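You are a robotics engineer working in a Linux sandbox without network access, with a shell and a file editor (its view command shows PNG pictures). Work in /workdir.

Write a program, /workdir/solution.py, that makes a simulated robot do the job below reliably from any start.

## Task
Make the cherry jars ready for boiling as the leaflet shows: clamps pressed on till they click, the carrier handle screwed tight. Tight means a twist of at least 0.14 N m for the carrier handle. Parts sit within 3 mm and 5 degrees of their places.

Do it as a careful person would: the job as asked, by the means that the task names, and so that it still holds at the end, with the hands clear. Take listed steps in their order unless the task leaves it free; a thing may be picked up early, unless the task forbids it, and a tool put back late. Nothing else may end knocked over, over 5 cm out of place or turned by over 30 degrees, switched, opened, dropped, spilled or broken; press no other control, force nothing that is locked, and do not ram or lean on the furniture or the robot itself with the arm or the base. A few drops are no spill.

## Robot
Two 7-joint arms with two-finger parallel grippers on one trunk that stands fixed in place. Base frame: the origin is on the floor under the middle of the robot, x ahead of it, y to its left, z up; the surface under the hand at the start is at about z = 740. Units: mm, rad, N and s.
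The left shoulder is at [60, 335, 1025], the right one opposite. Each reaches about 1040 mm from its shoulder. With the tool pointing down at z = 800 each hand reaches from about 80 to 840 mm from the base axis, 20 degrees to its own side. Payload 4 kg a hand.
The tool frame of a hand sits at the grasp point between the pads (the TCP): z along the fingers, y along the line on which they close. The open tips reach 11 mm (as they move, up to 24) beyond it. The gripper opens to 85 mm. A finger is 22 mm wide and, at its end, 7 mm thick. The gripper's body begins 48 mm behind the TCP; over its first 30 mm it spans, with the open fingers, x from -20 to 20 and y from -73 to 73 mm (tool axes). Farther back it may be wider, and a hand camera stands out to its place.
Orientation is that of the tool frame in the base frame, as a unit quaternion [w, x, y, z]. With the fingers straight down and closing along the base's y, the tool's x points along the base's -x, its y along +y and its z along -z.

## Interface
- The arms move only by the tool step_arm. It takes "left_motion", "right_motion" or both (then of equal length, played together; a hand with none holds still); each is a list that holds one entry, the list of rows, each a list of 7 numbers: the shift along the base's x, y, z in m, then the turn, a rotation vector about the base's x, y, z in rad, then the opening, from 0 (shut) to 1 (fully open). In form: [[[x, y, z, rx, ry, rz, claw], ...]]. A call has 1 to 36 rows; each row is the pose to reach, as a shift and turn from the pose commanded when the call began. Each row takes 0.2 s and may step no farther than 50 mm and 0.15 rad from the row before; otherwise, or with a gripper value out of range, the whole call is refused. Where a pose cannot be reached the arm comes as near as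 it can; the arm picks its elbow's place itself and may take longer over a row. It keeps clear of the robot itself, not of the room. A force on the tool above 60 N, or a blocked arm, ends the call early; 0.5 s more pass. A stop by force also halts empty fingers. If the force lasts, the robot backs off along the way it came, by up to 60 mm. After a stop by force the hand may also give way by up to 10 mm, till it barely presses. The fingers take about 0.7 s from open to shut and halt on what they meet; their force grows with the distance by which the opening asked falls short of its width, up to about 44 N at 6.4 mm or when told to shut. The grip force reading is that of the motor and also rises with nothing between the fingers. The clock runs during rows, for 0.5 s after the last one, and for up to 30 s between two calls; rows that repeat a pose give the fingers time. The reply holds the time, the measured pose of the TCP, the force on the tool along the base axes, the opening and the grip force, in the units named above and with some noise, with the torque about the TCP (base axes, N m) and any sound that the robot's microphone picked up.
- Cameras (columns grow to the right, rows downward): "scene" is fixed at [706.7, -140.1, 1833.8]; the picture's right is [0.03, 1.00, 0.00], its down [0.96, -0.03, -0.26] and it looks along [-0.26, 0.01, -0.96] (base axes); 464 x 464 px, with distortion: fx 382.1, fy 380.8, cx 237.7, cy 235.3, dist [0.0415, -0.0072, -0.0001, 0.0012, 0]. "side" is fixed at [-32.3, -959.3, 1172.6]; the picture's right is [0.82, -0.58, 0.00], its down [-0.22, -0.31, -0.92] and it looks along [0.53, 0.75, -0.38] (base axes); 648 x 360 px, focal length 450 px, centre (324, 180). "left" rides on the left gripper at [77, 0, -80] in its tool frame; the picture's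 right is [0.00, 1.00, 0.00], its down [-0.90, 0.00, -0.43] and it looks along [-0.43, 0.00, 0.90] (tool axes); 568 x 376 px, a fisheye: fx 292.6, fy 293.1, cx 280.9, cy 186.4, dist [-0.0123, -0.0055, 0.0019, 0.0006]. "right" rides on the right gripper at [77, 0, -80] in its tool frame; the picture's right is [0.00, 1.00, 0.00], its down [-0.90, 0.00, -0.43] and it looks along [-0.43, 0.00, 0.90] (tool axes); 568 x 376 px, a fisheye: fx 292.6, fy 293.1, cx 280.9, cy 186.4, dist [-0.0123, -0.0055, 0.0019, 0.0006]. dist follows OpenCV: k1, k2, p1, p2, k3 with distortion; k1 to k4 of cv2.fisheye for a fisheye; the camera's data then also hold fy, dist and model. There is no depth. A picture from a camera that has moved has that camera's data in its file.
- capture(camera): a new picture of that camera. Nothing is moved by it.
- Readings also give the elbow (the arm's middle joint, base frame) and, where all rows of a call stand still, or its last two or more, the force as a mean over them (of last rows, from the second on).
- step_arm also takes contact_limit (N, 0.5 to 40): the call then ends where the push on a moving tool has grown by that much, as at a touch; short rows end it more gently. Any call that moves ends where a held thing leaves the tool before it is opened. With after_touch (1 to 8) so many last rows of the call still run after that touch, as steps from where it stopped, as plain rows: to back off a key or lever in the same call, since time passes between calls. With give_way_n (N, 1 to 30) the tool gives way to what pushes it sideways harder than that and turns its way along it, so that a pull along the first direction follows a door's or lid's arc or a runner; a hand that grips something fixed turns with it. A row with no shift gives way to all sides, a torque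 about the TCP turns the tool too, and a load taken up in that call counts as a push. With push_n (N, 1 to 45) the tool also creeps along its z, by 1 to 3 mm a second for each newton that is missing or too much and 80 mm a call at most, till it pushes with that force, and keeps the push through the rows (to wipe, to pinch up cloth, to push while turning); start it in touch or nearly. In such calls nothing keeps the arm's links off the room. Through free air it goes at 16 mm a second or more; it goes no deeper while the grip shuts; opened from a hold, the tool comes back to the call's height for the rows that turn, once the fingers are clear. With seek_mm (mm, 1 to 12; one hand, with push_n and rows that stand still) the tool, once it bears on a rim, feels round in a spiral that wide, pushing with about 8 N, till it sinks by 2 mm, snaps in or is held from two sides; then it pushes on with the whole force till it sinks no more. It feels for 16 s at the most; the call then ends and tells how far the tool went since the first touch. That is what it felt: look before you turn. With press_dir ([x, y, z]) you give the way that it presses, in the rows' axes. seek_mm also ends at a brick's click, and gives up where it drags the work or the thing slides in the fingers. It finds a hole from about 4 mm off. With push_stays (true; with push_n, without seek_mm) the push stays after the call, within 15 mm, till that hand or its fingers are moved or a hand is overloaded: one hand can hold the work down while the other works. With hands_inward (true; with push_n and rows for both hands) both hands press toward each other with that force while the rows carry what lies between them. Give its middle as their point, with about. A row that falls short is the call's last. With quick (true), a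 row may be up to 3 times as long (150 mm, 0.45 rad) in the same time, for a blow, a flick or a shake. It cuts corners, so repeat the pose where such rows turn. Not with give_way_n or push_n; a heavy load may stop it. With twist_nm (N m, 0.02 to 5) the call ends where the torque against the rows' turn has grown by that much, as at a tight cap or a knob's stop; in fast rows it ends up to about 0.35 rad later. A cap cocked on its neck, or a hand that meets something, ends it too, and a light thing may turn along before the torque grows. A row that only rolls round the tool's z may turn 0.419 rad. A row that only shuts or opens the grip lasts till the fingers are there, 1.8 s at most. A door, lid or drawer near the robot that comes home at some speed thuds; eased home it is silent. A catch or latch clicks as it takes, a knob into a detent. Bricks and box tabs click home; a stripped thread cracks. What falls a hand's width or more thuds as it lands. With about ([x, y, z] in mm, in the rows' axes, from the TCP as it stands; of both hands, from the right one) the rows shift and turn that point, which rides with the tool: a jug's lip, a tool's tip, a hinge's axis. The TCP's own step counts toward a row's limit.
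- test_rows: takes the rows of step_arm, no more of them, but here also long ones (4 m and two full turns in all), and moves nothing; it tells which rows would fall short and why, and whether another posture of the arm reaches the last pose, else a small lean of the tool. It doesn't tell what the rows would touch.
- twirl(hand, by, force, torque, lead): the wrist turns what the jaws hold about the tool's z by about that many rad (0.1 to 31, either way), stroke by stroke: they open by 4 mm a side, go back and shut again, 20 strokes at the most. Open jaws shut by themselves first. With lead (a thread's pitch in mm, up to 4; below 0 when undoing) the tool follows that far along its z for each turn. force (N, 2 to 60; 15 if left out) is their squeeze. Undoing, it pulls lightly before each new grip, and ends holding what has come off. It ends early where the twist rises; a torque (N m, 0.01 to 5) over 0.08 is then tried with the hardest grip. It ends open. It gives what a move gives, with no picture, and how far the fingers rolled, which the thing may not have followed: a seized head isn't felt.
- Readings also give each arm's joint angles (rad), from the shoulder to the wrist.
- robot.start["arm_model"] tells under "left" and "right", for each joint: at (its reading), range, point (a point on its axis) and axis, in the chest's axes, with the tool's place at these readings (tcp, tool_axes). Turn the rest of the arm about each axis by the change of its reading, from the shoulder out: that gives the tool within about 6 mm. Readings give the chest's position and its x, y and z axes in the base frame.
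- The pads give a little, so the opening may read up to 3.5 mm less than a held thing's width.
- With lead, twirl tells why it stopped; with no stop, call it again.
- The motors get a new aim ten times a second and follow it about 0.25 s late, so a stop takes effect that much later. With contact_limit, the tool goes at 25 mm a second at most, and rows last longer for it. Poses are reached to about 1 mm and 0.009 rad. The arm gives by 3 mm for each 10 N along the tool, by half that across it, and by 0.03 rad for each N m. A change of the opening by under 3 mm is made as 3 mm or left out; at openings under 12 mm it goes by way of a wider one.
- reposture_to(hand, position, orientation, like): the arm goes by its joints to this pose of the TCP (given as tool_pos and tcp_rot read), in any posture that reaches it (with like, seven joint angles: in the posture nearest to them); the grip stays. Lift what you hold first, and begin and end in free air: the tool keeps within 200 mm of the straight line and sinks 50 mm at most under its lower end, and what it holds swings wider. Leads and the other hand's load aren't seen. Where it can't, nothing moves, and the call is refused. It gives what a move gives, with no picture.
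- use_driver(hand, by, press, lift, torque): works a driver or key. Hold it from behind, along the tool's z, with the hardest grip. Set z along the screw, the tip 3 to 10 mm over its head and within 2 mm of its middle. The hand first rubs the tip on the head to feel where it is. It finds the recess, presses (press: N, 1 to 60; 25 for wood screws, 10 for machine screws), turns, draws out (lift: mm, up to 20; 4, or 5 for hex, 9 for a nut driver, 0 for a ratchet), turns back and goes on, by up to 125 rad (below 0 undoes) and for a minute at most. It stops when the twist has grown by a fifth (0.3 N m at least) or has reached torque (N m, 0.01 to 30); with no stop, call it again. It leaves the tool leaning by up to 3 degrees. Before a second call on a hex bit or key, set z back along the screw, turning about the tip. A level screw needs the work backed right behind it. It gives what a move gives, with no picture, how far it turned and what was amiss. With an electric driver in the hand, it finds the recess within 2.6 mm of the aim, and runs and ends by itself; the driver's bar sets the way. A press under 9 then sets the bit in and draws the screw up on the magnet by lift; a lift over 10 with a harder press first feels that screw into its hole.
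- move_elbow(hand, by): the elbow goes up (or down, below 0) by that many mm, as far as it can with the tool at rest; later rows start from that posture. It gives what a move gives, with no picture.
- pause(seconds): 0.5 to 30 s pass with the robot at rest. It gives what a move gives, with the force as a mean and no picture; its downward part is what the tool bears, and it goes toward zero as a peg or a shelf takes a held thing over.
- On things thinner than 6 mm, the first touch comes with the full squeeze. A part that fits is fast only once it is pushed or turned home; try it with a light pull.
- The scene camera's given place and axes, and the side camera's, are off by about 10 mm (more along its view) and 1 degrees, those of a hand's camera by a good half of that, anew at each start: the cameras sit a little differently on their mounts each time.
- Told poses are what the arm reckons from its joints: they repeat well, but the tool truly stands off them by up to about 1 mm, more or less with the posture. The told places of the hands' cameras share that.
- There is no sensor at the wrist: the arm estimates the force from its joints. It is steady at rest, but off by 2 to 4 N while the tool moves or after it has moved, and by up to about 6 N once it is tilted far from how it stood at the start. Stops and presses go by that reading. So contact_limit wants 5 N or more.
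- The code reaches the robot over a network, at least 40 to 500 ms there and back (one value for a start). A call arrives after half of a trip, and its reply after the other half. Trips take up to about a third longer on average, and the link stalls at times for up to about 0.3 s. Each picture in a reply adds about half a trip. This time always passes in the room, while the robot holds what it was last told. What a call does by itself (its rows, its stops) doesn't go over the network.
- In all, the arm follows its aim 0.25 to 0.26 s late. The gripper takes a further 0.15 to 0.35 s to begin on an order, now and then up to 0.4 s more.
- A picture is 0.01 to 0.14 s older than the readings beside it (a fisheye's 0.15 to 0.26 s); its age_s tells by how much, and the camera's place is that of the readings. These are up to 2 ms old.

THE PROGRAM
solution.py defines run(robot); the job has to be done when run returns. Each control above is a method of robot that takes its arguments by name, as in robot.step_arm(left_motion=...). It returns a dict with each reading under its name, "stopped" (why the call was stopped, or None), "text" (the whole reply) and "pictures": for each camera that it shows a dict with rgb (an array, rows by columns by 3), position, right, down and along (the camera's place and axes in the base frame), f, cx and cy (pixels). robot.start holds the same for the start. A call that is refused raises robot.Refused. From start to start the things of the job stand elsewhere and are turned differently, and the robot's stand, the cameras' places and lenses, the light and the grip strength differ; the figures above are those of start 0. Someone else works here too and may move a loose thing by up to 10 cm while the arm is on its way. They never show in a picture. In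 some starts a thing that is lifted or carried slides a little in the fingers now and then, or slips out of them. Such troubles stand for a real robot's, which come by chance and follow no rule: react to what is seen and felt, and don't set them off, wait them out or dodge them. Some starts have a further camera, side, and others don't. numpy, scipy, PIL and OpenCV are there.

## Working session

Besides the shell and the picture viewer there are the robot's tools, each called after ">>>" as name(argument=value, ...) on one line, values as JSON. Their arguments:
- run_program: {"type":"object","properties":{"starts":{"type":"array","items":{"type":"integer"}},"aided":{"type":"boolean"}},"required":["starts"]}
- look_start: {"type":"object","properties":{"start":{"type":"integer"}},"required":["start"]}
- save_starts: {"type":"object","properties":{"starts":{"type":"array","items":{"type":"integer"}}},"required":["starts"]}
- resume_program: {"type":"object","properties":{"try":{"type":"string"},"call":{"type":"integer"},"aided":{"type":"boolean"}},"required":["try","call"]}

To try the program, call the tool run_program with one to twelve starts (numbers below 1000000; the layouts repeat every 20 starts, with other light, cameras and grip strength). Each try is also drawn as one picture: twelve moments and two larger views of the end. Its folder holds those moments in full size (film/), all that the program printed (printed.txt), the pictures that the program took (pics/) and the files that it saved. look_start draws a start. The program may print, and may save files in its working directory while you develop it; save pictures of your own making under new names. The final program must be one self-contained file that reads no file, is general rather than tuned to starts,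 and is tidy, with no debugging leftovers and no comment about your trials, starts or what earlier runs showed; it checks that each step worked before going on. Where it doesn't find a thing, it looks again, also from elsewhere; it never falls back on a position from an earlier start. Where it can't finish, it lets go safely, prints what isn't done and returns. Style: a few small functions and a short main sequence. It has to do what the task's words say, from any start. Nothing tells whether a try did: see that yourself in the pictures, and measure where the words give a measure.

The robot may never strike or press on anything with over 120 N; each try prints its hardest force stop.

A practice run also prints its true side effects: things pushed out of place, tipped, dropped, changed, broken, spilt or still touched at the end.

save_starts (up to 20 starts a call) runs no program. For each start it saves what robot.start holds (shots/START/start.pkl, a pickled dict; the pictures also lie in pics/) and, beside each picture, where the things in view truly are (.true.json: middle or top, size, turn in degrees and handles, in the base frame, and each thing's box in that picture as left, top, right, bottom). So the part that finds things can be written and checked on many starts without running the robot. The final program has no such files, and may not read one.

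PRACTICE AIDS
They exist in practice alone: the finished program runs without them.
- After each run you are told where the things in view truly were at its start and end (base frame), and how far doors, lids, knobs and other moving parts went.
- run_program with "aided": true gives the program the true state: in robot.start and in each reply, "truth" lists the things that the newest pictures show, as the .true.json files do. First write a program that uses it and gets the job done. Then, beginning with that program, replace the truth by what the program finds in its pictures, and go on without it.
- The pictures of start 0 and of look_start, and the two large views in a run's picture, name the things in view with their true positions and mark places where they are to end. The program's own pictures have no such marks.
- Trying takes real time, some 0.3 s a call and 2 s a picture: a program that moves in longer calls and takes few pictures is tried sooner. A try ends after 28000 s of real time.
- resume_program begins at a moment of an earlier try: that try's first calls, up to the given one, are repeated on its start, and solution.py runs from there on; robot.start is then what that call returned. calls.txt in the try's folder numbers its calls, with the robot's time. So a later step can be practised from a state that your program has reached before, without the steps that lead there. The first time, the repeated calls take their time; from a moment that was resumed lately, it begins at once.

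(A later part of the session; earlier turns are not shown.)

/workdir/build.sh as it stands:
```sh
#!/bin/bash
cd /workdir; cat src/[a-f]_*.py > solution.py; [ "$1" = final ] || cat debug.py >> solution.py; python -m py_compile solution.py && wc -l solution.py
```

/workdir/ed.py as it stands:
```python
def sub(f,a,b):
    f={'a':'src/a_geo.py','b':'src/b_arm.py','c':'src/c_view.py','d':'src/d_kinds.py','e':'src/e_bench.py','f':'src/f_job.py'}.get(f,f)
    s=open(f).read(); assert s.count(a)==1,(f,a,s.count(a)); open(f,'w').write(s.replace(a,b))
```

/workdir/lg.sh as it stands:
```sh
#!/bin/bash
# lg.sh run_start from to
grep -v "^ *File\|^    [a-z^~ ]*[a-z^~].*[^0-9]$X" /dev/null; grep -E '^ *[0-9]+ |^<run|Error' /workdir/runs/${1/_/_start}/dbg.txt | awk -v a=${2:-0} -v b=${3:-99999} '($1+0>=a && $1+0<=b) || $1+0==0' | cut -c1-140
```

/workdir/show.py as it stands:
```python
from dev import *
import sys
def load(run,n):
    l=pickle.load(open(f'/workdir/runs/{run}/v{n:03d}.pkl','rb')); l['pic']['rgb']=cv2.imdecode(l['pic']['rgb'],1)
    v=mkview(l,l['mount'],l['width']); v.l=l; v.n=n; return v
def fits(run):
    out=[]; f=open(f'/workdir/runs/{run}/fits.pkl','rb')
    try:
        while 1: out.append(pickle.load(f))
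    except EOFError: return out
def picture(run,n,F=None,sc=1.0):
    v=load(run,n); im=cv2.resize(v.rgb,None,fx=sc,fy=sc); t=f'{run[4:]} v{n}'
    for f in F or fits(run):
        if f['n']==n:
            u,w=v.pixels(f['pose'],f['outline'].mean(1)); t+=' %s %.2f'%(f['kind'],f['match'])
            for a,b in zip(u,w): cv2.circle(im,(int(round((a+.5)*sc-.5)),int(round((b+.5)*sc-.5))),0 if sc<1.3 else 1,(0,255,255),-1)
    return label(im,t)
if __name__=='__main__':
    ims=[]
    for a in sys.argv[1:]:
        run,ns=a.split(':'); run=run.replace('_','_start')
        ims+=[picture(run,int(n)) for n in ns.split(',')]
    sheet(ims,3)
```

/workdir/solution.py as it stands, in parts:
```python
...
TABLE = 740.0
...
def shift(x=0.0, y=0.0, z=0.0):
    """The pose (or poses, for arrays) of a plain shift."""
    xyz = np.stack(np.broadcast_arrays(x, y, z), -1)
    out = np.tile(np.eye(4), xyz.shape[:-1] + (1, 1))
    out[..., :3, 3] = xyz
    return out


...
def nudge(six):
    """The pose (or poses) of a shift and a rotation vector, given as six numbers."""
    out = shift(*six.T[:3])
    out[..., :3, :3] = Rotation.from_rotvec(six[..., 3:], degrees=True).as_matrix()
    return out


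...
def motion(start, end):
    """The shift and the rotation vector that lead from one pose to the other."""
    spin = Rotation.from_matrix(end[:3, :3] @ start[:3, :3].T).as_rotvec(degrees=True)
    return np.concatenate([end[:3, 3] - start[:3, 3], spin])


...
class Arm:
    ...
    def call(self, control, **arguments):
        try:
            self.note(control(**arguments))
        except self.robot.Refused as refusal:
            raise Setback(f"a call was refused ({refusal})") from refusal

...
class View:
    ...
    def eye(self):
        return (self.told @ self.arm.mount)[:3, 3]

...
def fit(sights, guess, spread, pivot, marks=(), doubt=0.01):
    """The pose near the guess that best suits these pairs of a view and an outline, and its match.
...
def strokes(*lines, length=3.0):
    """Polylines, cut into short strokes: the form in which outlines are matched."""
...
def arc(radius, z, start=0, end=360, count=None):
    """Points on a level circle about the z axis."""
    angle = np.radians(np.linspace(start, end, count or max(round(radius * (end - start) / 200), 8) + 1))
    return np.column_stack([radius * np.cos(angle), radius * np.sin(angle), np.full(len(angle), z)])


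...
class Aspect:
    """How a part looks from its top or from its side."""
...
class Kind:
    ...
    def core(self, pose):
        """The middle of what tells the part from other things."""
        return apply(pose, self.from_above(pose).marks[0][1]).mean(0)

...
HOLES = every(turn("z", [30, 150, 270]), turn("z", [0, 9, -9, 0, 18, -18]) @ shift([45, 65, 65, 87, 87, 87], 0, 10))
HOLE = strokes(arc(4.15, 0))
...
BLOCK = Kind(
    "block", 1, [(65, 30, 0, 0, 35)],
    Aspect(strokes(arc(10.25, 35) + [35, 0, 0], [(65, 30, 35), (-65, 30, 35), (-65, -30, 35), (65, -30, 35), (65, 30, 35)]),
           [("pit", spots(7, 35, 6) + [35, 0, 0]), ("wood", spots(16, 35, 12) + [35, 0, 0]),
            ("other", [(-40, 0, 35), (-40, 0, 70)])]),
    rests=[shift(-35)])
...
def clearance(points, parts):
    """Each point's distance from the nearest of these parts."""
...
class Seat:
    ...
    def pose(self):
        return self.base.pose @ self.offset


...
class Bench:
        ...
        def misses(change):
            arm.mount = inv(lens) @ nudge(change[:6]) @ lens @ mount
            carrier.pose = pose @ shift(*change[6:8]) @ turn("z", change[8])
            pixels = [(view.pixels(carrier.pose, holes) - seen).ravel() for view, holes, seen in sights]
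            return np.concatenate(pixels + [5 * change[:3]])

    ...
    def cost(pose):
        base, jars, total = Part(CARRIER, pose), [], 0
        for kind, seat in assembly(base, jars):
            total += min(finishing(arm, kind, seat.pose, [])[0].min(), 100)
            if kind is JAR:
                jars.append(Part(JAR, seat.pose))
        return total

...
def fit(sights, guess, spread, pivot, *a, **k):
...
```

>>> run_program(starts=[41,42,43,44,45,46,57,60])

```text
start 41: the program ran to its end; ended at 954 s after 549 calls; force stops 0; side effects: none; picture: runs/023_start41/film.png
truly, at the start (base frame, mm): jar carrier middle [468.0, -177.0, 754.0], turned 80.0 degrees; cherry jar middle [574.0, 240.0, 781.0], turned 124.0 degrees; rubber ring middle [340.0, -405.0, 763.0], turned -99.0 degrees; glass lid middle [408.0, 65.0, 745.0], turned -76.0 degrees; cherry jar middle [387.0, 203.0, 781.0], turned 89.0 degrees; rubber ring middle [327.0, -494.0, 763.0], turned -99.0 degrees; glass lid middle [500.0, 76.0, 745.0], turned 159.0 degrees; cherry jar middle [598.0, 45.0, 781.0], turned -71.0 degrees; rubber ring middle [313.0, -583.0, 763.0], turned -99.0 degrees; glass lid middle [474.0, 207.0, 745.0], turned -22.0 degrees; thermometer middle [589.0, -424.0, 798.0], turned -118.0 degrees; spring clamp middle [269.0, -20.0, 747.0], turned 16.0 degrees; spring clamp middle [333.0, 327.0, 747.0], turned -127.0 degrees; spring clamp middle [258.0, 232.0, 747.0], turned -119.0 degrees; carrier handle middle [503.0, -593.0, 753.0], turned 71.0 degrees; leaflet middle [788.0, 136.0, 873.0], turned -100.0 degrees
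truly, at the end (base frame, mm): jar carrier middle [468.0, -177.0, 754.0], turned 80.0 degrees; cherry jar middle [405.0, -167.0, 791.0], turned 12.0 degrees; rubber ring middle [493.0, -241.0, 827.0], turned 20.0 degrees; glass lid middle [491.0, -237.0, 834.0], turned 67.0 degrees; cherry jar middle [509.0, -128.0, 791.0], turned 60.0 degrees; rubber ring middle [506.0, -123.0, 827.0], turned -160.0 degrees; glass lid middle [509.0, -128.0, 834.0], turned -150.0 degrees; cherry jar middle [491.0, -236.0, 791.0], turned 69.0 degrees; rubber ring middle [404.0, -162.0, 827.0], turned -160.0 degrees; glass lid middle [406.0, -168.0, 834.0], turned 162.0 degrees; thermometer middle [469.0, -177.0, 883.0], turned -130.0 degrees; spring clamp middle [491.0, -236.0, 835.0], turned -160.0 degrees; spring clamp middle [405.0, -167.0, 835.0], turned -161.0 degrees; spring clamp middle [509.0, -128.0, 835.0], turned -159.0 degrees; carrier handle middle [468.0, -177.0, 818.0], turned -21.0 degrees; holder block middle [608.0, -389.0, 757.0], turned -118.0 degrees
Setback: the fingers met something on their way to the clamp.
The jars are ready for boiling.

start 42: the program ran to its end; ended at 919 s after 481 calls; force stops 0; side effects: none; picture: runs/023_start42/film.png
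truly, at the start (base frame, mm): jar carrier middle [468.0, -148.0, 754.0], turned -91.0 degrees; cherry jar middle [636.0, -187.0, 781.0], turned -111.0 degrees; rubber ring middle [366.0, -351.0, 763.0], turned -97.0 degrees; glass lid middle [305.0, -125.0, 745.0], turned -54.0 degrees; cherry jar middle [413.0, 25.0, 781.0], turned 104.0 degrees; rubber ring middle [354.0, -441.0, 763.0], turned -97.0 degrees; glass lid middle [568.0, 176.0, 745.0], turned 5.0 degrees; cherry jar middle [521.0, 60.0, 781.0], turned 84.0 degrees; rubber ring middle [343.0, -530.0, 763.0], turned -97.0 degrees; glass lid middle [305.0, 166.0, 745.0], turned 166.0 degrees; thermometer middle [578.0, -531.0, 798.0], turned -98.0 degrees; spring clamp middle [654.0, -31.0, 747.0], turned 169.0 degrees; spring clamp middle [407.0, 171.0, 747.0], turned 18.0 degrees; spring clamp middle [406.0, 348.0, 747.0], turned -52.0 degrees; carrier handle middle [534.0, -537.0, 754.0], turned -86.0 degrees; leaflet middle [827.0, 91.0, 873.0], turned -92.0 degrees
truly, at the end (base frame, mm): jar carrier middle [468.0, -148.0, 754.0], turned -91.0 degrees; cherry jar middle [434.0, -203.0, 791.0], turned -96.0 degrees; rubber ring middle [436.0, -88.0, 827.0], turned -150.0 degrees; glass lid middle [438.0, -93.0, 834.0], turned 68.0 degrees; cherry jar middle [438.0, -92.0, 791.0], turned 92.0 degrees; rubber ring middle [437.0, -208.0, 827.0], turned 30.0 degrees; glass lid middle [532.0, -149.0, 834.0], turned 79.0 degrees; cherry jar middle [532.0, -148.0, 791.0], turned 72.0 degrees; rubber ring middle [534.0, -153.0, 827.0], turned 29.0 degrees; glass lid middle [435.0, -202.0, 834.0], turned 90.0 degrees; thermometer middle [468.0, -147.0, 883.0], turned -104.0 degrees; spring clamp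 middle [438.0, -92.0, 835.0], turned 29.0 degrees; spring clamp middle [434.0, -203.0, 835.0], turned 29.0 degrees; spring clamp middle [532.0, -148.0, 835.0], turned -151.0 degrees; carrier handle middle [468.0, -148.0, 818.0], turned 79.0 degrees; ring board middle [360.0, -441.0, 751.0], turned -97.0 degrees
The jars are ready for boiling.

start 43: the program ran to its end; ended at 913 s after 492 calls; force stops 0; side effects: none; picture: runs/023_start43/film.png
truly, at the start (base frame, mm): jar carrier middle [500.0, -285.0, 754.0], turned 86.0 degrees; cherry jar middle [576.0, -86.0, 781.0], turned 102.0 degrees; rubber ring middle [383.0, -488.0, 763.0], turned -94.0 degrees; glass lid middle [271.0, -45.0, 745.0], turned -30.0 degrees; cherry jar middle [500.0, 27.0, 781.0], turned 105.0 degrees; rubber ring middle [377.0, -578.0, 763.0], turned -94.0 degrees; glass lid middle [447.0, -93.0, 745.0], turned -122.0 degrees; cherry jar middle [525.0, 153.0, 781.0], turned 174.0 degrees; rubber ring middle [372.0, -668.0, 763.0], turned -94.0 degrees; glass lid middle [344.0, 162.0, 745.0], turned 1.0 degrees; thermometer middle [528.0, -600.0, 798.0], turned -71.0 degrees; spring clamp middle [281.0, -304.0, 747.0], turned 172.0 degrees; spring clamp middle [387.0, 55.0, 747.0], turned -47.0 degrees; spring clamp middle [340.0, -135.0, 747.0], turned -176.0 degrees; carrier handle middle [598.0, -435.0, 754.0], turned -118.0 degrees; holder block middle [515.0, -562.0, 757.0], turned -71.0 degrees
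truly, at the end (base frame, mm): jar carrier middle [500.0, -285.0, 754.0], turned 86.0 degrees; cherry jar middle [527.0, -344.0, 791.0], turned -141.0 degrees; rubber ring middle [530.0, -349.0, 827.0], turned 27.0 degrees; glass lid middle [535.0, -234.0, 834.0], turned -33.0 degrees; cherry jar middle [535.0, -233.0, 791.0], turned -153.0 degrees; rubber ring middle [532.0, -229.0, 827.0], turned -155.0 degrees; glass lid middle [528.0, -344.0, 834.0], turned -79.0 degrees; cherry jar middle [437.0, -281.0, 791.0], turned -100.0 degrees; rubber ring middle [434.0, -276.0, 827.0], turned -154.0 degrees; glass lid middle [437.0, -280.0, 834.0], turned 150.0 degrees; thermometer middle [500.0, -285.0, 883.0], turned -140.0 degrees; spring clamp middle [527.0, -344.0, 835.0], turned -153.0 degrees; spring clamp middle [437.0, -281.0, 835.0], turned -154.0 degrees; spring clamp middle [535.0, -233.0, 835.0], turned -154.0 degrees; carrier handle middle [500.0, -285.0, 818.0], turned 111.0 degrees; holder block middle [515.0, -562.0, 757.0], turned -71.0 degrees
The jars are ready for boiling.

start 44: the program ran to its end; ended at 909 s after 458 calls; force stops 0; side effects: none; picture: runs/023_start44/film.png
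truly, at the start (base frame, mm): jar carrier middle [490.0, -220.0, 754.0], turned -90.0 degrees; cherry jar middle [564.0, 6.0, 781.0], turned -102.0 degrees; rubber ring middle [355.0, -447.0, 763.0], turned -101.0 degrees; glass lid middle [540.0, 121.0, 745.0], turned 170.0 degrees; cherry jar middle [352.0, 0.0, 781.0], turned -9.0 degrees; rubber ring middle [338.0, -536.0, 763.0], turned -101.0 degrees; glass lid middle [382.0, 229.0, 745.0], turned 62.0 degrees; cherry jar middle [662.0, -32.0, 781.0], turned -170.0 degrees; rubber ring middle [322.0, -624.0, 763.0], turned -101.0 degrees; glass lid middle [348.0, 121.0, 745.0], turned 26.0 degrees; thermometer middle [547.0, -507.0, 798.0], turned -92.0 degrees; spring clamp middle [275.0, -203.0, 747.0], turned 122.0 degrees; spring clamp middle [477.0, -43.0, 747.0], turned -83.0 degrees; spring clamp middle [569.0, 237.0, 747.0], turned -22.0 degrees; carrier handle middle [719.0, -419.0, 753.0], turned -10.0 degrees; holder block middle [549.0, -467.0, 757.0], turned -92.0 degrees
truly, at the end (base frame, mm): jar carrier middle [490.0, -220.0, 754.0], turned -90.0 degrees; cherry jar middle [458.0, -275.0, 791.0], turned -130.0 degrees; rubber ring middle [456.0, -160.0, 827.0], turned -149.0 degrees; glass lid middle [459.0, -165.0, 834.0], turned -55.0 degrees; cherry jar middle [459.0, -165.0, 791.0], turned -35.0 degrees; rubber ring middle [462.0, -279.0, 827.0], turned 29.0 degrees; glass lid middle [554.0, -219.0, 834.0], turned 153.0 degrees; cherry jar middle [554.0, -219.0, 791.0], turned -163.0 degrees; rubber ring middle [557.0, -223.0, 827.0], turned 30.0 degrees; glass lid middle [458.0, -274.0, 834.0], turned 59.0 degrees; thermometer middle [490.0, -220.0, 883.0], turned -59.0 degrees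; spring clamp middle [458.0, -275.0, 835.0], turned 30.0 degrees; spring clamp middle [459.0, -165.0, 835.0], turned 30.0 degrees; spring clamp middle [554.0, -219.0, 835.0], turned 31.0 degrees; carrier handle middle [490.0, -220.0, 818.0], turned -37.0 degrees; holder block middle [548.0, -467.0, 757.0], turned -92.0 degrees
The jars are ready for boiling.

start 45: the program ran to its end; ended at 965 s after 511 calls; force stops 0; side effects: none; picture: runs/023_start45/film.png
truly, at the start (base frame, mm): jar carrier middle [490.0, -220.0, 754.0], turned -90.0 degrees; cherry jar middle [504.0, -40.0, 781.0], turned 117.0 degrees; rubber ring middle [402.0, -437.0, 763.0], turned -109.0 degrees; glass lid middle [324.0, -288.0, 745.0], turned 179.0 degrees; cherry jar middle [608.0, 256.0, 781.0], turned -83.0 degrees; rubber ring middle [373.0, -522.0, 763.0], turned -109.0 degrees; glass lid middle [319.0, -118.0, 745.0], turned 10.0 degrees; cherry jar middle [635.0, -27.0, 781.0], turned -103.0 degrees; rubber ring middle [344.0, -607.0, 763.0], turned -109.0 degrees; glass lid middle [352.0, 31.0, 745.0], turned -151.0 degrees; thermometer middle [570.0, -490.0, 798.0], turned -116.0 degrees; spring clamp middle [354.0, 130.0, 747.0], turned 108.0 degrees; spring clamp middle [563.0, 137.0, 747.0], turned 111.0 degrees; spring clamp middle [464.0, 242.0, 747.0], turned 152.0 degrees; carrier handle middle [652.0, -172.0, 754.0], turned -131.0 degrees; holder block middle [588.0, -454.0, 757.0], turned -116.0 degrees
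truly, at the end (base frame, mm): jar carrier middle [490.0, -220.0, 754.0], turned -90.0 degrees; cherry jar middle [459.0, -164.0, 791.0], turned -138.0 degrees; rubber ring middle [456.0, -160.0, 827.0], turned -150.0 degrees; glass lid middle [458.0, -273.0, 834.0], turned 104.0 degrees; cherry jar middle [553.0, -220.0, 791.0], turned 171.0 degrees; rubber ring middle [461.0, -279.0, 827.0], turned 30.0 degrees; glass lid middle [458.0, -164.0, 834.0], turned -40.0 degrees; cherry jar middle [458.0, -274.0, 791.0], turned -85.0 degrees; rubber ring middle [555.0, -225.0, 827.0], turned 30.0 degrees; glass lid middle [552.0, -219.0, 834.0], turned -133.0 degrees; thermometer middle [490.0, -220.0, 883.0], turned 0.0 degrees; spring clamp middle [458.0, -274.0, 835.0], turned 30.0 degrees; spring clamp middle [459.0, -164.0, 835.0], turned 30.0 degrees; spring clamp middle [553.0, -220.0, 835.0], turned 29.0 degrees; carrier handle middle [490.0, -220.0, 818.0], turned 18.0 degrees; holder block middle [587.0, -454.0, 757.0], turned -116.0 degrees
The jars are ready for boiling.

start 46: the program ran to its end; ended at 825 s after 493 calls; force stops 0; side effects: none; picture: runs/023_start46/film.png
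truly, at the start (base frame, mm): jar carrier middle [540.0, -220.0, 754.0], turned -90.0 degrees; cherry jar middle [736.0, -338.0, 781.0], turned 137.0 degrees; rubber ring middle [464.0, -428.0, 763.0], turned -89.0 degrees; glass lid middle [471.0, 195.0, 745.0], turned 75.0 degrees; cherry jar middle [540.0, -48.0, 781.0], turned 156.0 degrees; rubber ring middle [466.0, -518.0, 763.0], turned -89.0 degrees; glass lid middle [385.0, -38.0, 745.0], turned 168.0 degrees; cherry jar middle [623.0, 141.0, 781.0], turned -137.0 degrees; rubber ring middle [468.0, -608.0, 763.0], turned -89.0 degrees; glass lid middle [412.0, 60.0, 745.0], turned 162.0 degrees; thermometer middle [601.0, -536.0, 798.0], turned -91.0 degrees; spring clamp middle [362.0, -191.0, 747.0], turned 30.0 degrees; spring clamp middle [373.0, 178.0, 747.0], turned 156.0 degrees; spring clamp middle [684.0, 279.0, 747.0], turned 24.0 degrees; carrier handle middle [689.0, -480.0, 753.0], turned 0.0 degrees
truly, at the end (base frame, mm): jar carrier middle [540.0, -220.0, 754.0], turned -90.0 degrees; cherry jar middle [507.0, -275.0, 791.0], turned 155.0 degrees; rubber ring middle [505.0, -161.0, 827.0], turned -149.0 degrees; glass lid middle [604.0, -220.0, 834.0], turned -52.0 degrees; cherry jar middle [507.0, -165.0, 791.0], turned 77.0 degrees; rubber ring middle [510.0, -279.0, 827.0], turned 30.0 degrees; glass lid middle [507.0, -165.0, 834.0], turned 112.0 degrees; cherry jar middle [605.0, -220.0, 791.0], turned -137.0 degrees; rubber ring middle [607.0, -225.0, 827.0], turned 29.0 degrees; glass lid middle [507.0, -274.0, 834.0], turned 104.0 degrees; thermometer middle [540.0, -221.0, 883.0], turned -119.0 degrees; spring clamp middle [507.0, -165.0, 835.0], turned 30.0 degrees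; spring clamp middle [507.0, -275.0, 835.0], turned 30.0 degrees; spring clamp middle [605.0, -220.0, 835.0], turned 29.0 degrees; carrier handle middle [540.0, -220.0, 818.0], turned 63.0 degrees; leaflet middle [821.0, -48.0, 873.0], turned -91.0 degrees
The jars are ready for boiling.

start 57: the program ran to its end; ended at 999 s after 580 calls; force stops 0; side effects: none; picture: runs/023_start57/film.png
truly, at the start (base frame, mm): jar carrier middle [461.0, -256.0, 754.0], turned -101.0 degrees; cherry jar middle [641.0, -276.0, 781.0], turned -104.0 degrees; rubber ring middle [382.0, -495.0, 763.0], turned -83.0 degrees; glass lid middle [289.0, -191.0, 745.0], turned -86.0 degrees; cherry jar middle [660.0, -169.0, 781.0], turned -95.0 degrees; rubber ring middle [393.0, -585.0, 763.0], turned -83.0 degrees; glass lid middle [328.0, 233.0, 745.0], turned 134.0 degrees; cherry jar middle [503.0, 244.0, 781.0], turned -53.0 degrees; rubber ring middle [404.0, -674.0, 763.0], turned -83.0 degrees; glass lid middle [627.0, 128.0, 745.0], turned -159.0 degrees; thermometer middle [544.0, -520.0, 798.0], turned -101.0 degrees; spring clamp middle [596.0, -28.0, 747.0], turned -56.0 degrees; spring clamp middle [379.0, 24.0, 747.0], turned -121.0 degrees; spring clamp middle [425.0, 119.0, 747.0], turned -145.0 degrees; carrier handle middle [753.0, -339.0, 753.0], turned -133.0 degrees; holder block middle [552.0, -481.0, 757.0], turned -101.0 degrees
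truly, at the end (base frame, mm): jar carrier middle [461.0, -256.0, 754.0], turned -101.0 degrees; cherry jar middle [441.0, -196.0, 791.0], turned -95.0 degrees; rubber ring middle [440.0, -192.0, 827.0], turned -160.0 degrees; glass lid middle [442.0, -197.0, 834.0], turned 24.0 degrees; cherry jar middle [419.0, -305.0, 791.0], turned -31.0 degrees; rubber ring middle [421.0, -310.0, 827.0], turned 19.0 degrees; glass lid middle [525.0, -267.0, 834.0], turned 18.0 degrees; cherry jar middle [525.0, -267.0, 791.0], turned -76.0 degrees; rubber ring middle [527.0, -272.0, 827.0], turned 20.0 degrees; glass lid middle [420.0, -304.0, 834.0], turned 78.0 degrees; thermometer middle [462.0, -256.0, 883.0], turned -101.0 degrees; spring clamp middle [419.0, -305.0, 835.0], turned 19.0 degrees; spring clamp middle [441.0, -196.0, 835.0], turned -161.0 degrees; spring clamp middle [525.0, -267.0, 835.0], turned 19.0 degrees; carrier handle middle [461.0, -256.0, 818.0], turned 158.0 degrees; holder block middle [552.0, -481.0, 757.0], turned -101.0 degrees
The jars are ready for boiling.

start 60: the program ran to its end; ended at 970 s after 564 calls; force stops 0; side effects: none; picture: runs/023_start60/film.png
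truly, at the start (base frame, mm): jar carrier middle [454.0, -205.0, 754.0], turned 21.0 degrees; cherry jar middle [532.0, 22.0, 781.0], turned 64.0 degrees; rubber ring middle [310.0, -451.0, 763.0], turned -75.0 degrees; glass lid middle [590.0, 245.0, 745.0], turned -19.0 degrees; cherry jar middle [654.0, -105.0, 781.0], turned 173.0 degrees; rubber ring middle [333.0, -538.0, 763.0], turned -75.0 degrees; glass lid middle [631.0, 8.0, 745.0], turned -151.0 degrees; cherry jar middle [664.0, 116.0, 781.0], turned -96.0 degrees; rubber ring middle [356.0, -625.0, 763.0], turned -75.0 degrees; glass lid middle [395.0, 57.0, 745.0], turned -76.0 degrees; thermometer middle [569.0, -533.0, 798.0], turned -116.0 degrees; spring clamp middle [252.0, -136.0, 747.0], turned -115.0 degrees; spring clamp middle [319.0, 108.0, 747.0], turned -79.0 degrees; spring clamp middle [430.0, 187.0, 747.0], turned -78.0 degrees; carrier handle middle [706.0, -334.0, 754.0], turned 28.0 degrees; leaflet middle [840.0, -9.0, 873.0], turned -99.0 degrees
truly, at the end (base frame, mm): jar carrier middle [454.0, -205.0, 754.0], turned 21.0 degrees; cherry jar middle [431.0, -146.0, 791.0], turned 119.0 degrees; rubber ring middle [428.0, -142.0, 827.0], turned -158.0 degrees; glass lid middle [517.0, -213.0, 834.0], turned -39.0 degrees; cherry jar middle [414.0, -254.0, 791.0], turned -94.0 degrees; rubber ring middle [416.0, -259.0, 827.0], turned 22.0 degrees; glass lid middle [414.0, -254.0, 834.0], turned -129.0 degrees; cherry jar middle [518.0, -214.0, 791.0], turned -178.0 degrees; rubber ring middle [519.0, -218.0, 827.0], turned 22.0 degrees; glass lid middle [431.0, -146.0, 834.0], turned 66.0 degrees; thermometer middle [454.0, -205.0, 883.0], turned -53.0 degrees; spring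 clamp middle [431.0, -146.0, 835.0], turned -159.0 degrees; spring clamp middle [414.0, -254.0, 835.0], turned 22.0 degrees; spring clamp middle [518.0, -214.0, 835.0], turned 21.0 degrees; carrier handle middle [454.0, -205.0, 818.0], turned 61.0 degrees; holder block middle [586.0, -497.0, 757.0], turned -117.0 degrees
Setback: the right hand was stopped in row 7 (right hand): the held thing left the tool; the commanded pose is now the measured one.
The jars are ready for boiling.
```

View /workdir/runs/023_start60/film.png

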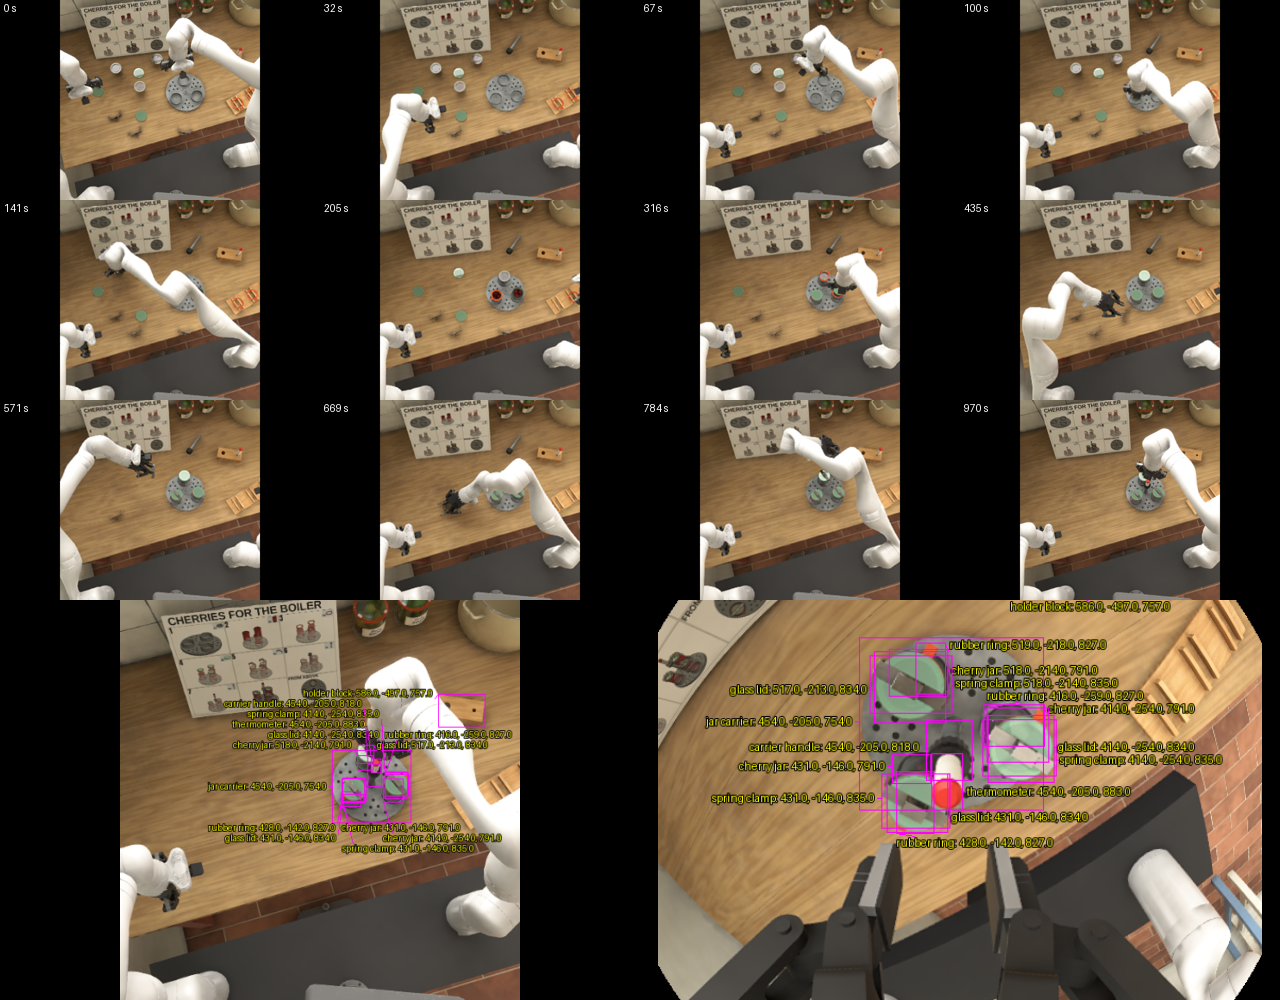

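```bash
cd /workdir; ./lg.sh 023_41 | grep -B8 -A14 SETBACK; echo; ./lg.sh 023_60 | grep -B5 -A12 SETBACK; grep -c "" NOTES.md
```

```text
 576    ! right (509.8 -127.9 864.9 y-69 t0) w22.0 [-2. -1.  1.] row 12 (right hand): touch heard: snap
 579   v84 look carrier (467.6 -176.5 740.0 y-160 t0) m0.69 d [ 0.1  0.2 -0. ] [0. 0. 0.]
 579   v84 check clamp (508.6 -128.1 818.0 y-159 t0) m0.52 d [0.4 0.6 0. ] [0.  0.  0.4]
 579 install clamp(349.2 311.3 747.0 y142 t90) seat(404.7 -165.1 818.0 y-160 t0)
 579 take left clamp(349.2 311.3 747.0 y142 t90)  
 593   v85 look clamp (347.6 314.5 747.0 y142 t90) m0.73 d [-1.5  3.4  0. ] [ 0.  -0.  -0.3]
 595   v86 look clamp (347.7 314.9 747.0 y142 t90) m0.68 d [0.  0.3 0. ] [-0.  -0.   0.3]
 597    ! left (324.5 332.6 778.6 y-38 t20) w39.2 [ 2. -0. -1.] row 7 (left hand): touch
 597 SETBACK the fingers met something on their way to the clamp
 597 let_go
 597 find_again clamp(347.7 314.9 747.0 y142 t90) 
 604   v87,88 tri clamp (351.3 312.5 747.0 y142 t90) m0.41
 604 install clamp(351.3 312.5 747.0 y142 t90) seat(404.7 -165.1 818.0 y-160 t0)
 604 take left clamp(351.3 312.5 747.0 y142 t90)  
 614   v89 look clamp (348.1 313.3 747.0 y141 t90) m0.69 d [-3.1  1.1  0. ] [ 0.  -0.  -0.7]
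 615   v90 look clamp (347.8 313.3 747.0 y140 t90) m0.69 d [-0.1  0.1  0. ] [ 0.   0.  -0.5]
 620   -> True (322.2 334.2 768.6 y-39 t20) w22.0
 620 set_down left seat(480.7 5.0 747.0 y180 t90)
 628   v91 carry clamp (481.4 3.2 910.0 y180 t90) m0.40 d [0.3 0.5 0.2] [-0.3  0.5  0.3]
 632    ! left (447.5 5.3 768.1 y0 t20) w22.0 [ 2. -0. -1.] row 10 (left hand): touch
 632   -> None (447.5 5.3 768.1 y0 t20) w22.0
 635 take left clamp(480.7 5.0 747.0 y180 t90)  
 648   v92 look clamp (476.9 5.6 747.0 y179 t90) m0.58 d [-3.9  1.1  0. ] [-0.  -0.  -1.2]

 734   v102 look handle (748.3 -381.6 748.8 y132 t86) m0.66 d [1.9 0.5 0. ] [0.  0.  0.2]
 735   v103 look handle (747.7 -380.7 748.8 y132 t86) m0.65 d [-0.7  0.8  0. ] [0.  0.  0.1]
 740   -> True (665.5 -288.8 766.6 y-48 t40) w33.2
 740 set_down right seat(622.7 -310.0 740.0 y90 t0)
 745    ! right (665.0 -289.2 1011.8 y-47 t40) w0.0 [ 1. -2.  1.] row 7 (right hand): the held thing left the tool heard: thud
 745 SETBACK the right hand was stopped in row 7 (right hand): the held thing left the tool; the commanded pose is now the measured one
 745 let_go
 748 find_again handle(748.7 -379.8 748.8 y132 t86) 
 754   v104,105 tri handle (776.5 -401.5 748.8 y134 t86) m0.54
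 754 install handle(776.5 -401.5 748.8 y134 t86) seat(454.1 -205.6 754.0 y22 t0)
 754 take right handle(776.5 -401.5 748.8 y134 t86)  
 765   v106 look handle (776.2 -401.1 748.8 y134 t86) m0.66 d [-0.2  0.5  0. ] [-0.  0. -0.]
 766   v107 look handle (776.3 -401.0 748.8 y134 t86) m0.64 d [0.1 0.1 0. ] [ 0.  0. -0.]
 771   -> True (690.0 -312.9 766.2 y-46 t41) w33.2
 771 set_down right seat(622.7 -310.0 740.0 y90 t0)
 782   v108 carry handle (622.2 -309.8 889.4 y90 t2) m0.65 d [-2.2 -0.1  2.5] [ 0.1  1.7 -0. ]
 786    ! right (623.0 -298.4 865.2 y-90 t47) w33.2 [4. 1. 0.] row 10 (right hand): touch
 786   -> None (623.0 -298.4 865.2 y-90 t47) w33.2
17
```

```bash
cd /workdir && cp -r src src_023 && awk 'length>120{print FILENAME":"FNR": "length": "$0}' src/*.py; python -m pyflakes src/../solution.py 2>&1 | head; for r in runs/023*; do echo $r $(grep -c "unwind" $r/dbg.txt) $(grep -c " short " $r/dbg.txt) $(grep -c "take " $r/dbg.txt) $(grep -c "False" $r/dbg.txt) $(grep cpu $r/dbg.txt); done; grep -h " short \|unwind" runs/023*/dbg.txt | cut -c1-170 | head -20
```

```text
src/b_arm.py:141: 123:             out += [shift(*last[:3, 3]) @ nudge(way * (i + 1) / count) @ shift(*-last[:3, 3]) @ last for i in range(count)]
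src/b_arm.py:179: 121:         self.call(self.robot.reposture_to, hand=self.side, position=pose[:3, 3].tolist(), like=np.radians(like).tolist(),
src/d_kinds.py:122: 121:                               [(6.4, 42.4, 10.2), (-8.2, 42.4, 10.2)], [(-10.2, 42.4, 8), (-10.2, 42.4, -26)]), length=2)
src/d_kinds.py:199: 124:     Aspect(strokes(arc(10.25, 35) + [35, 0, 0], [(65, 30, 35), (-65, 30, 35), (-65, -30, 35), (65, -30, 35), (65, 30, 35)]),
src/d_kinds.py:297: 122:         sight = np.linspace(find.eye, find.eye + (core - find.eye) * (find.eye[2] - TABLE) / (find.eye[2] - core[2]), 100)
src/e_bench.py:33: 122:     back = (centres[..., 0] + radii - 0.5 * (centres[..., 2] - TABLE)).max(1) - np.maximum(tools[open_to, 0, 3] + 30, 670)
python3.13: No module named pyflakes
runs/023_start41 0 0 27 4 954 cpu 62.551159305
runs/023_start42 0 0 24 3 919 cpu 52.310107051
runs/023_start43 1 1 24 3 913 cpu 58.901969511
runs/023_start44 0 0 22 3 909 cpu 51.272437408
runs/023_start45 0 0 24 3 965 cpu 55.970607667
runs/023_start46 0 0 25 4 825 cpu 61.10332113
runs/023_start57 0 0 24 3 999 cpu 56.522009046
runs/023_start60 0 0 28 5 970 cpu 64.863651405
   8    short right (313.2 -551.4 979.8 y90 t0) (313.1 -551.6 979.5 y90 t0) ang0 [104.  -9. 145. 112.   6.  61. 128.] [426.  -0.  61. 311.]
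   8    unwind right [104.  -9. 145. 112.   6.  61. 128.]
```

```bash
cd /workdir && python - <<'E'
from ed import sub
sub('b','''            last, way = out[-1], motion(out[-1], pose)
            count = int(max(norm(way[:3]) / 48, norm(way[3:]) / 8.3)) + 1
            out += [shift(*last[:3, 3]) @ nudge(way * (i + 1) / count) @ shift(*-last[:3, 3]) @ last for i in range(count)]
''','''            last, way, pivot = out[-1], motion(out[-1], pose), shift(*out[-1][:3, 3])
            count = int(max(norm(way[:3]) / 48, norm(way[3:]) / 8.3)) + 1
            out += [pivot @ nudge(way * (i + 1) / count) @ inv(pivot) @ last for i in range(count)]
''')
sub('b','''        self.call(self.robot.reposture_to, hand=self.side, position=pose[:3, 3].tolist(), like=np.radians(like).tolist(),
                  orientation=np.roll(Rotation.from_matrix(pose[:3, :3]).as_quat(), 1).tolist())
''','''        quaternion = np.roll(Rotation.from_matrix(pose[:3, :3]).as_quat(), 1)
        self.call(self.robot.reposture_to, hand=self.side, position=pose[:3, 3].tolist(),
                  orientation=quaternion.tolist(), like=np.radians(like).tolist())
''')
sub('d','''                              [(6.4, 42.4, 10.2), (-8.2, 42.4, 10.2)], [(-10.2, 42.4, 8), (-10.2, 42.4, -26)]), length=2)
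''','''                              [(6.4, 42.4, 10.2), (-8.2, 42.4, 10.2)], [(-10.2, 42.4, 8), (-10.2, 42.4, -26)]),
                  length=2)
''')
sub('d','''    Aspect(strokes(arc(10.25, 35) + [35, 0, 0], [(65, 30, 35), (-65, 30, 35), (-65, -30, 35), (65, -30, 35), (65, 30, 35)]),
''','''    Aspect(strokes(arc(10.25, 35) + [35, 0, 0],
                   [(65, 30, 35), (-65, 30, 35), (-65, -30, 35), (65, -30, 35), (65, 30, 35)]),
''')
sub('d','''        sight = np.linspace(find.eye, find.eye + (core - find.eye) * (find.eye[2] - TABLE) / (find.eye[2] - core[2]), 100)
        free = clearance(sight, [p for p in known + parts if p.kind is not BLOCK]).min() > 3
''','''        behind = find.eye + (core - find.eye) * (find.eye[2] - TABLE) / (find.eye[2] - core[2])
        free = clearance(np.linspace(find.eye, behind, 100), [p for p in known + parts if p.kind is not BLOCK]).min() > 3
''')
sub('d','''        free = clearance(np.linspace(find.eye, behind, 100), [p for p in known + parts if p.kind is not BLOCK]).min() > 3
''','''        sight = np.linspace(find.eye, behind, 100)
        free = clearance(sight, [p for p in known + parts if p.kind is not BLOCK]).min() > 3
''')
sub('e','''    back = (centres[..., 0] + radii - 0.5 * (centres[..., 2] - TABLE)).max(1) - np.maximum(tools[open_to, 0, 3] + 30, 670)
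    cost[open_to] += np.where(room < 2, np.inf, np.maximum(14 - room, 0) / 3) + np.maximum(back, 0) / 8
''','''    rearmost = (centres[..., 0] + radii - 0.5 * (centres[..., 2] - TABLE)).max(1)
    toward_leaflet = np.maximum(rearmost - np.maximum(tools[open_to, 0, 3] + 30, 670), 0)
    cost[open_to] += np.where(room < 2, np.inf, np.maximum(14 - room, 0) / 3) + toward_leaflet / 8
''')
sub('c','''    return arc(radius, z, count=count + 1)[1:]

''','''    return arc(radius, z, count=count + 1)[1:]
''')
sub('f','''        if np.percentile(abs(misses(best)), 85) > 0.7:
''','''        if sum(len(holes) for _, holes, _ in sights) < 20 or np.percentile(abs(misses(best)), 85) > 0.7:
''')
E
awk 'length>120{print FILENAME":"FNR": "length": "$0}' src/*.py; ./build.sh final; grep -n -B3 -A3 "^# -----" solution.py | head -60
cat > t28.py <<'E'
from show import *
import glob
for r in sorted(glob.glob('runs/02[13]*')):
    run=r[5:]; s=''
    F=[f for f in fits(run) if f['kind']=='carrier'][:4]
    for f in F:
        v=load(run,f['n']); m=np.array([fit([(v,HOLE)],h,[1,1,0,0,0,0],h)[1] for h in f['pose']@HOLES]); s+=' %d'%(m>.55).sum()
    print(run,s)
E
OMP_NUM_THREADS=1 python t28.py
```

```text
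1160 solution.py
28-    """A part is not where it was."""
29-
30-
31:# ---------------------------------------------------------------- geometry
32-
33-def shift(x=0.0, y=0.0, z=0.0):
34-    """The pose (or poses, for arrays) of a plain shift."""
--
82-    return turn("z", yaw) @ turn("y", 180 - np.asarray(lean))
83-
84-
85:# -------------------------------------------------------------------- arms
86-
87-UPPER_ARM, FOREARM, WRIST_TO_TCP = 420.8, 314.3, 310.0
88-MOST_BEND = 108.0
--
281-            self.unwind(shift(z=50) @ across)
282-        self.move(goal)
283-
284:# ---------------------------------------------------------------- pictures
285-
286-def ramp(values, low, high):
287-    return np.clip((values - low) / (high - low), 0, 1)
--
412-    return arc(radius, z, count=count + 1)[1:]
413-
414-
415:# ------------------------------------------------------------------- parts
416-
417-@dataclass(eq=False)
418-class Aspect:
--
717-    return parts
718-
719-
720:# ---------------------------------------------------------------- planning
721-
722-SPARE = 17.0            # how much wider than a part the fingers open
723-HOVER = 50.0            # how far over a grasp the hand stops to look
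--
801-    return arms[hold // len(grips)], grips[hold % len(grips)], poses[0, hold], poses[stop, hold]
802-
803-
804:# ----------------------------------------------------------------- the job
805-
806-LOOKOUTS = {"left": [(440, 190), (590, 160), (500, -60)],
807-            "right": [(400, -560), (600, -490), (440, -330), (670, -230), (480, -40)]}
021_start31  18 18 18 18
021_start32  18 18 17 18
021_start35  18 18 18 18
021_start36  18 18 18 18
021_start37  18 18 18 18
021_start38  18 18 18 18
021_start39  17 18 18 18
021_start40  17 18 18 18
023_start41  18 18 18 18
023_start42  18 18 18 18
023_start43  18 18 18 18
023_start44  18 18 18 18
023_start45  18 18 18 18
023_start46  17 18 18 18
023_start57  17 18 18 18
023_start60  18 18 18 18
```

```bash
cd /workdir && sed -i '1i\\' src/c_view.py && ./build.sh && sed -n 280,288p solution.py
```

```text
1240 solution.py
                self.lift(50)
            self.unwind(shift(z=50) @ across)
        self.move(goal)


# ---------------------------------------------------------------- pictures

def ramp(values, low, high):
    return np.clip((values - low) / (high - low), 0, 1)
```

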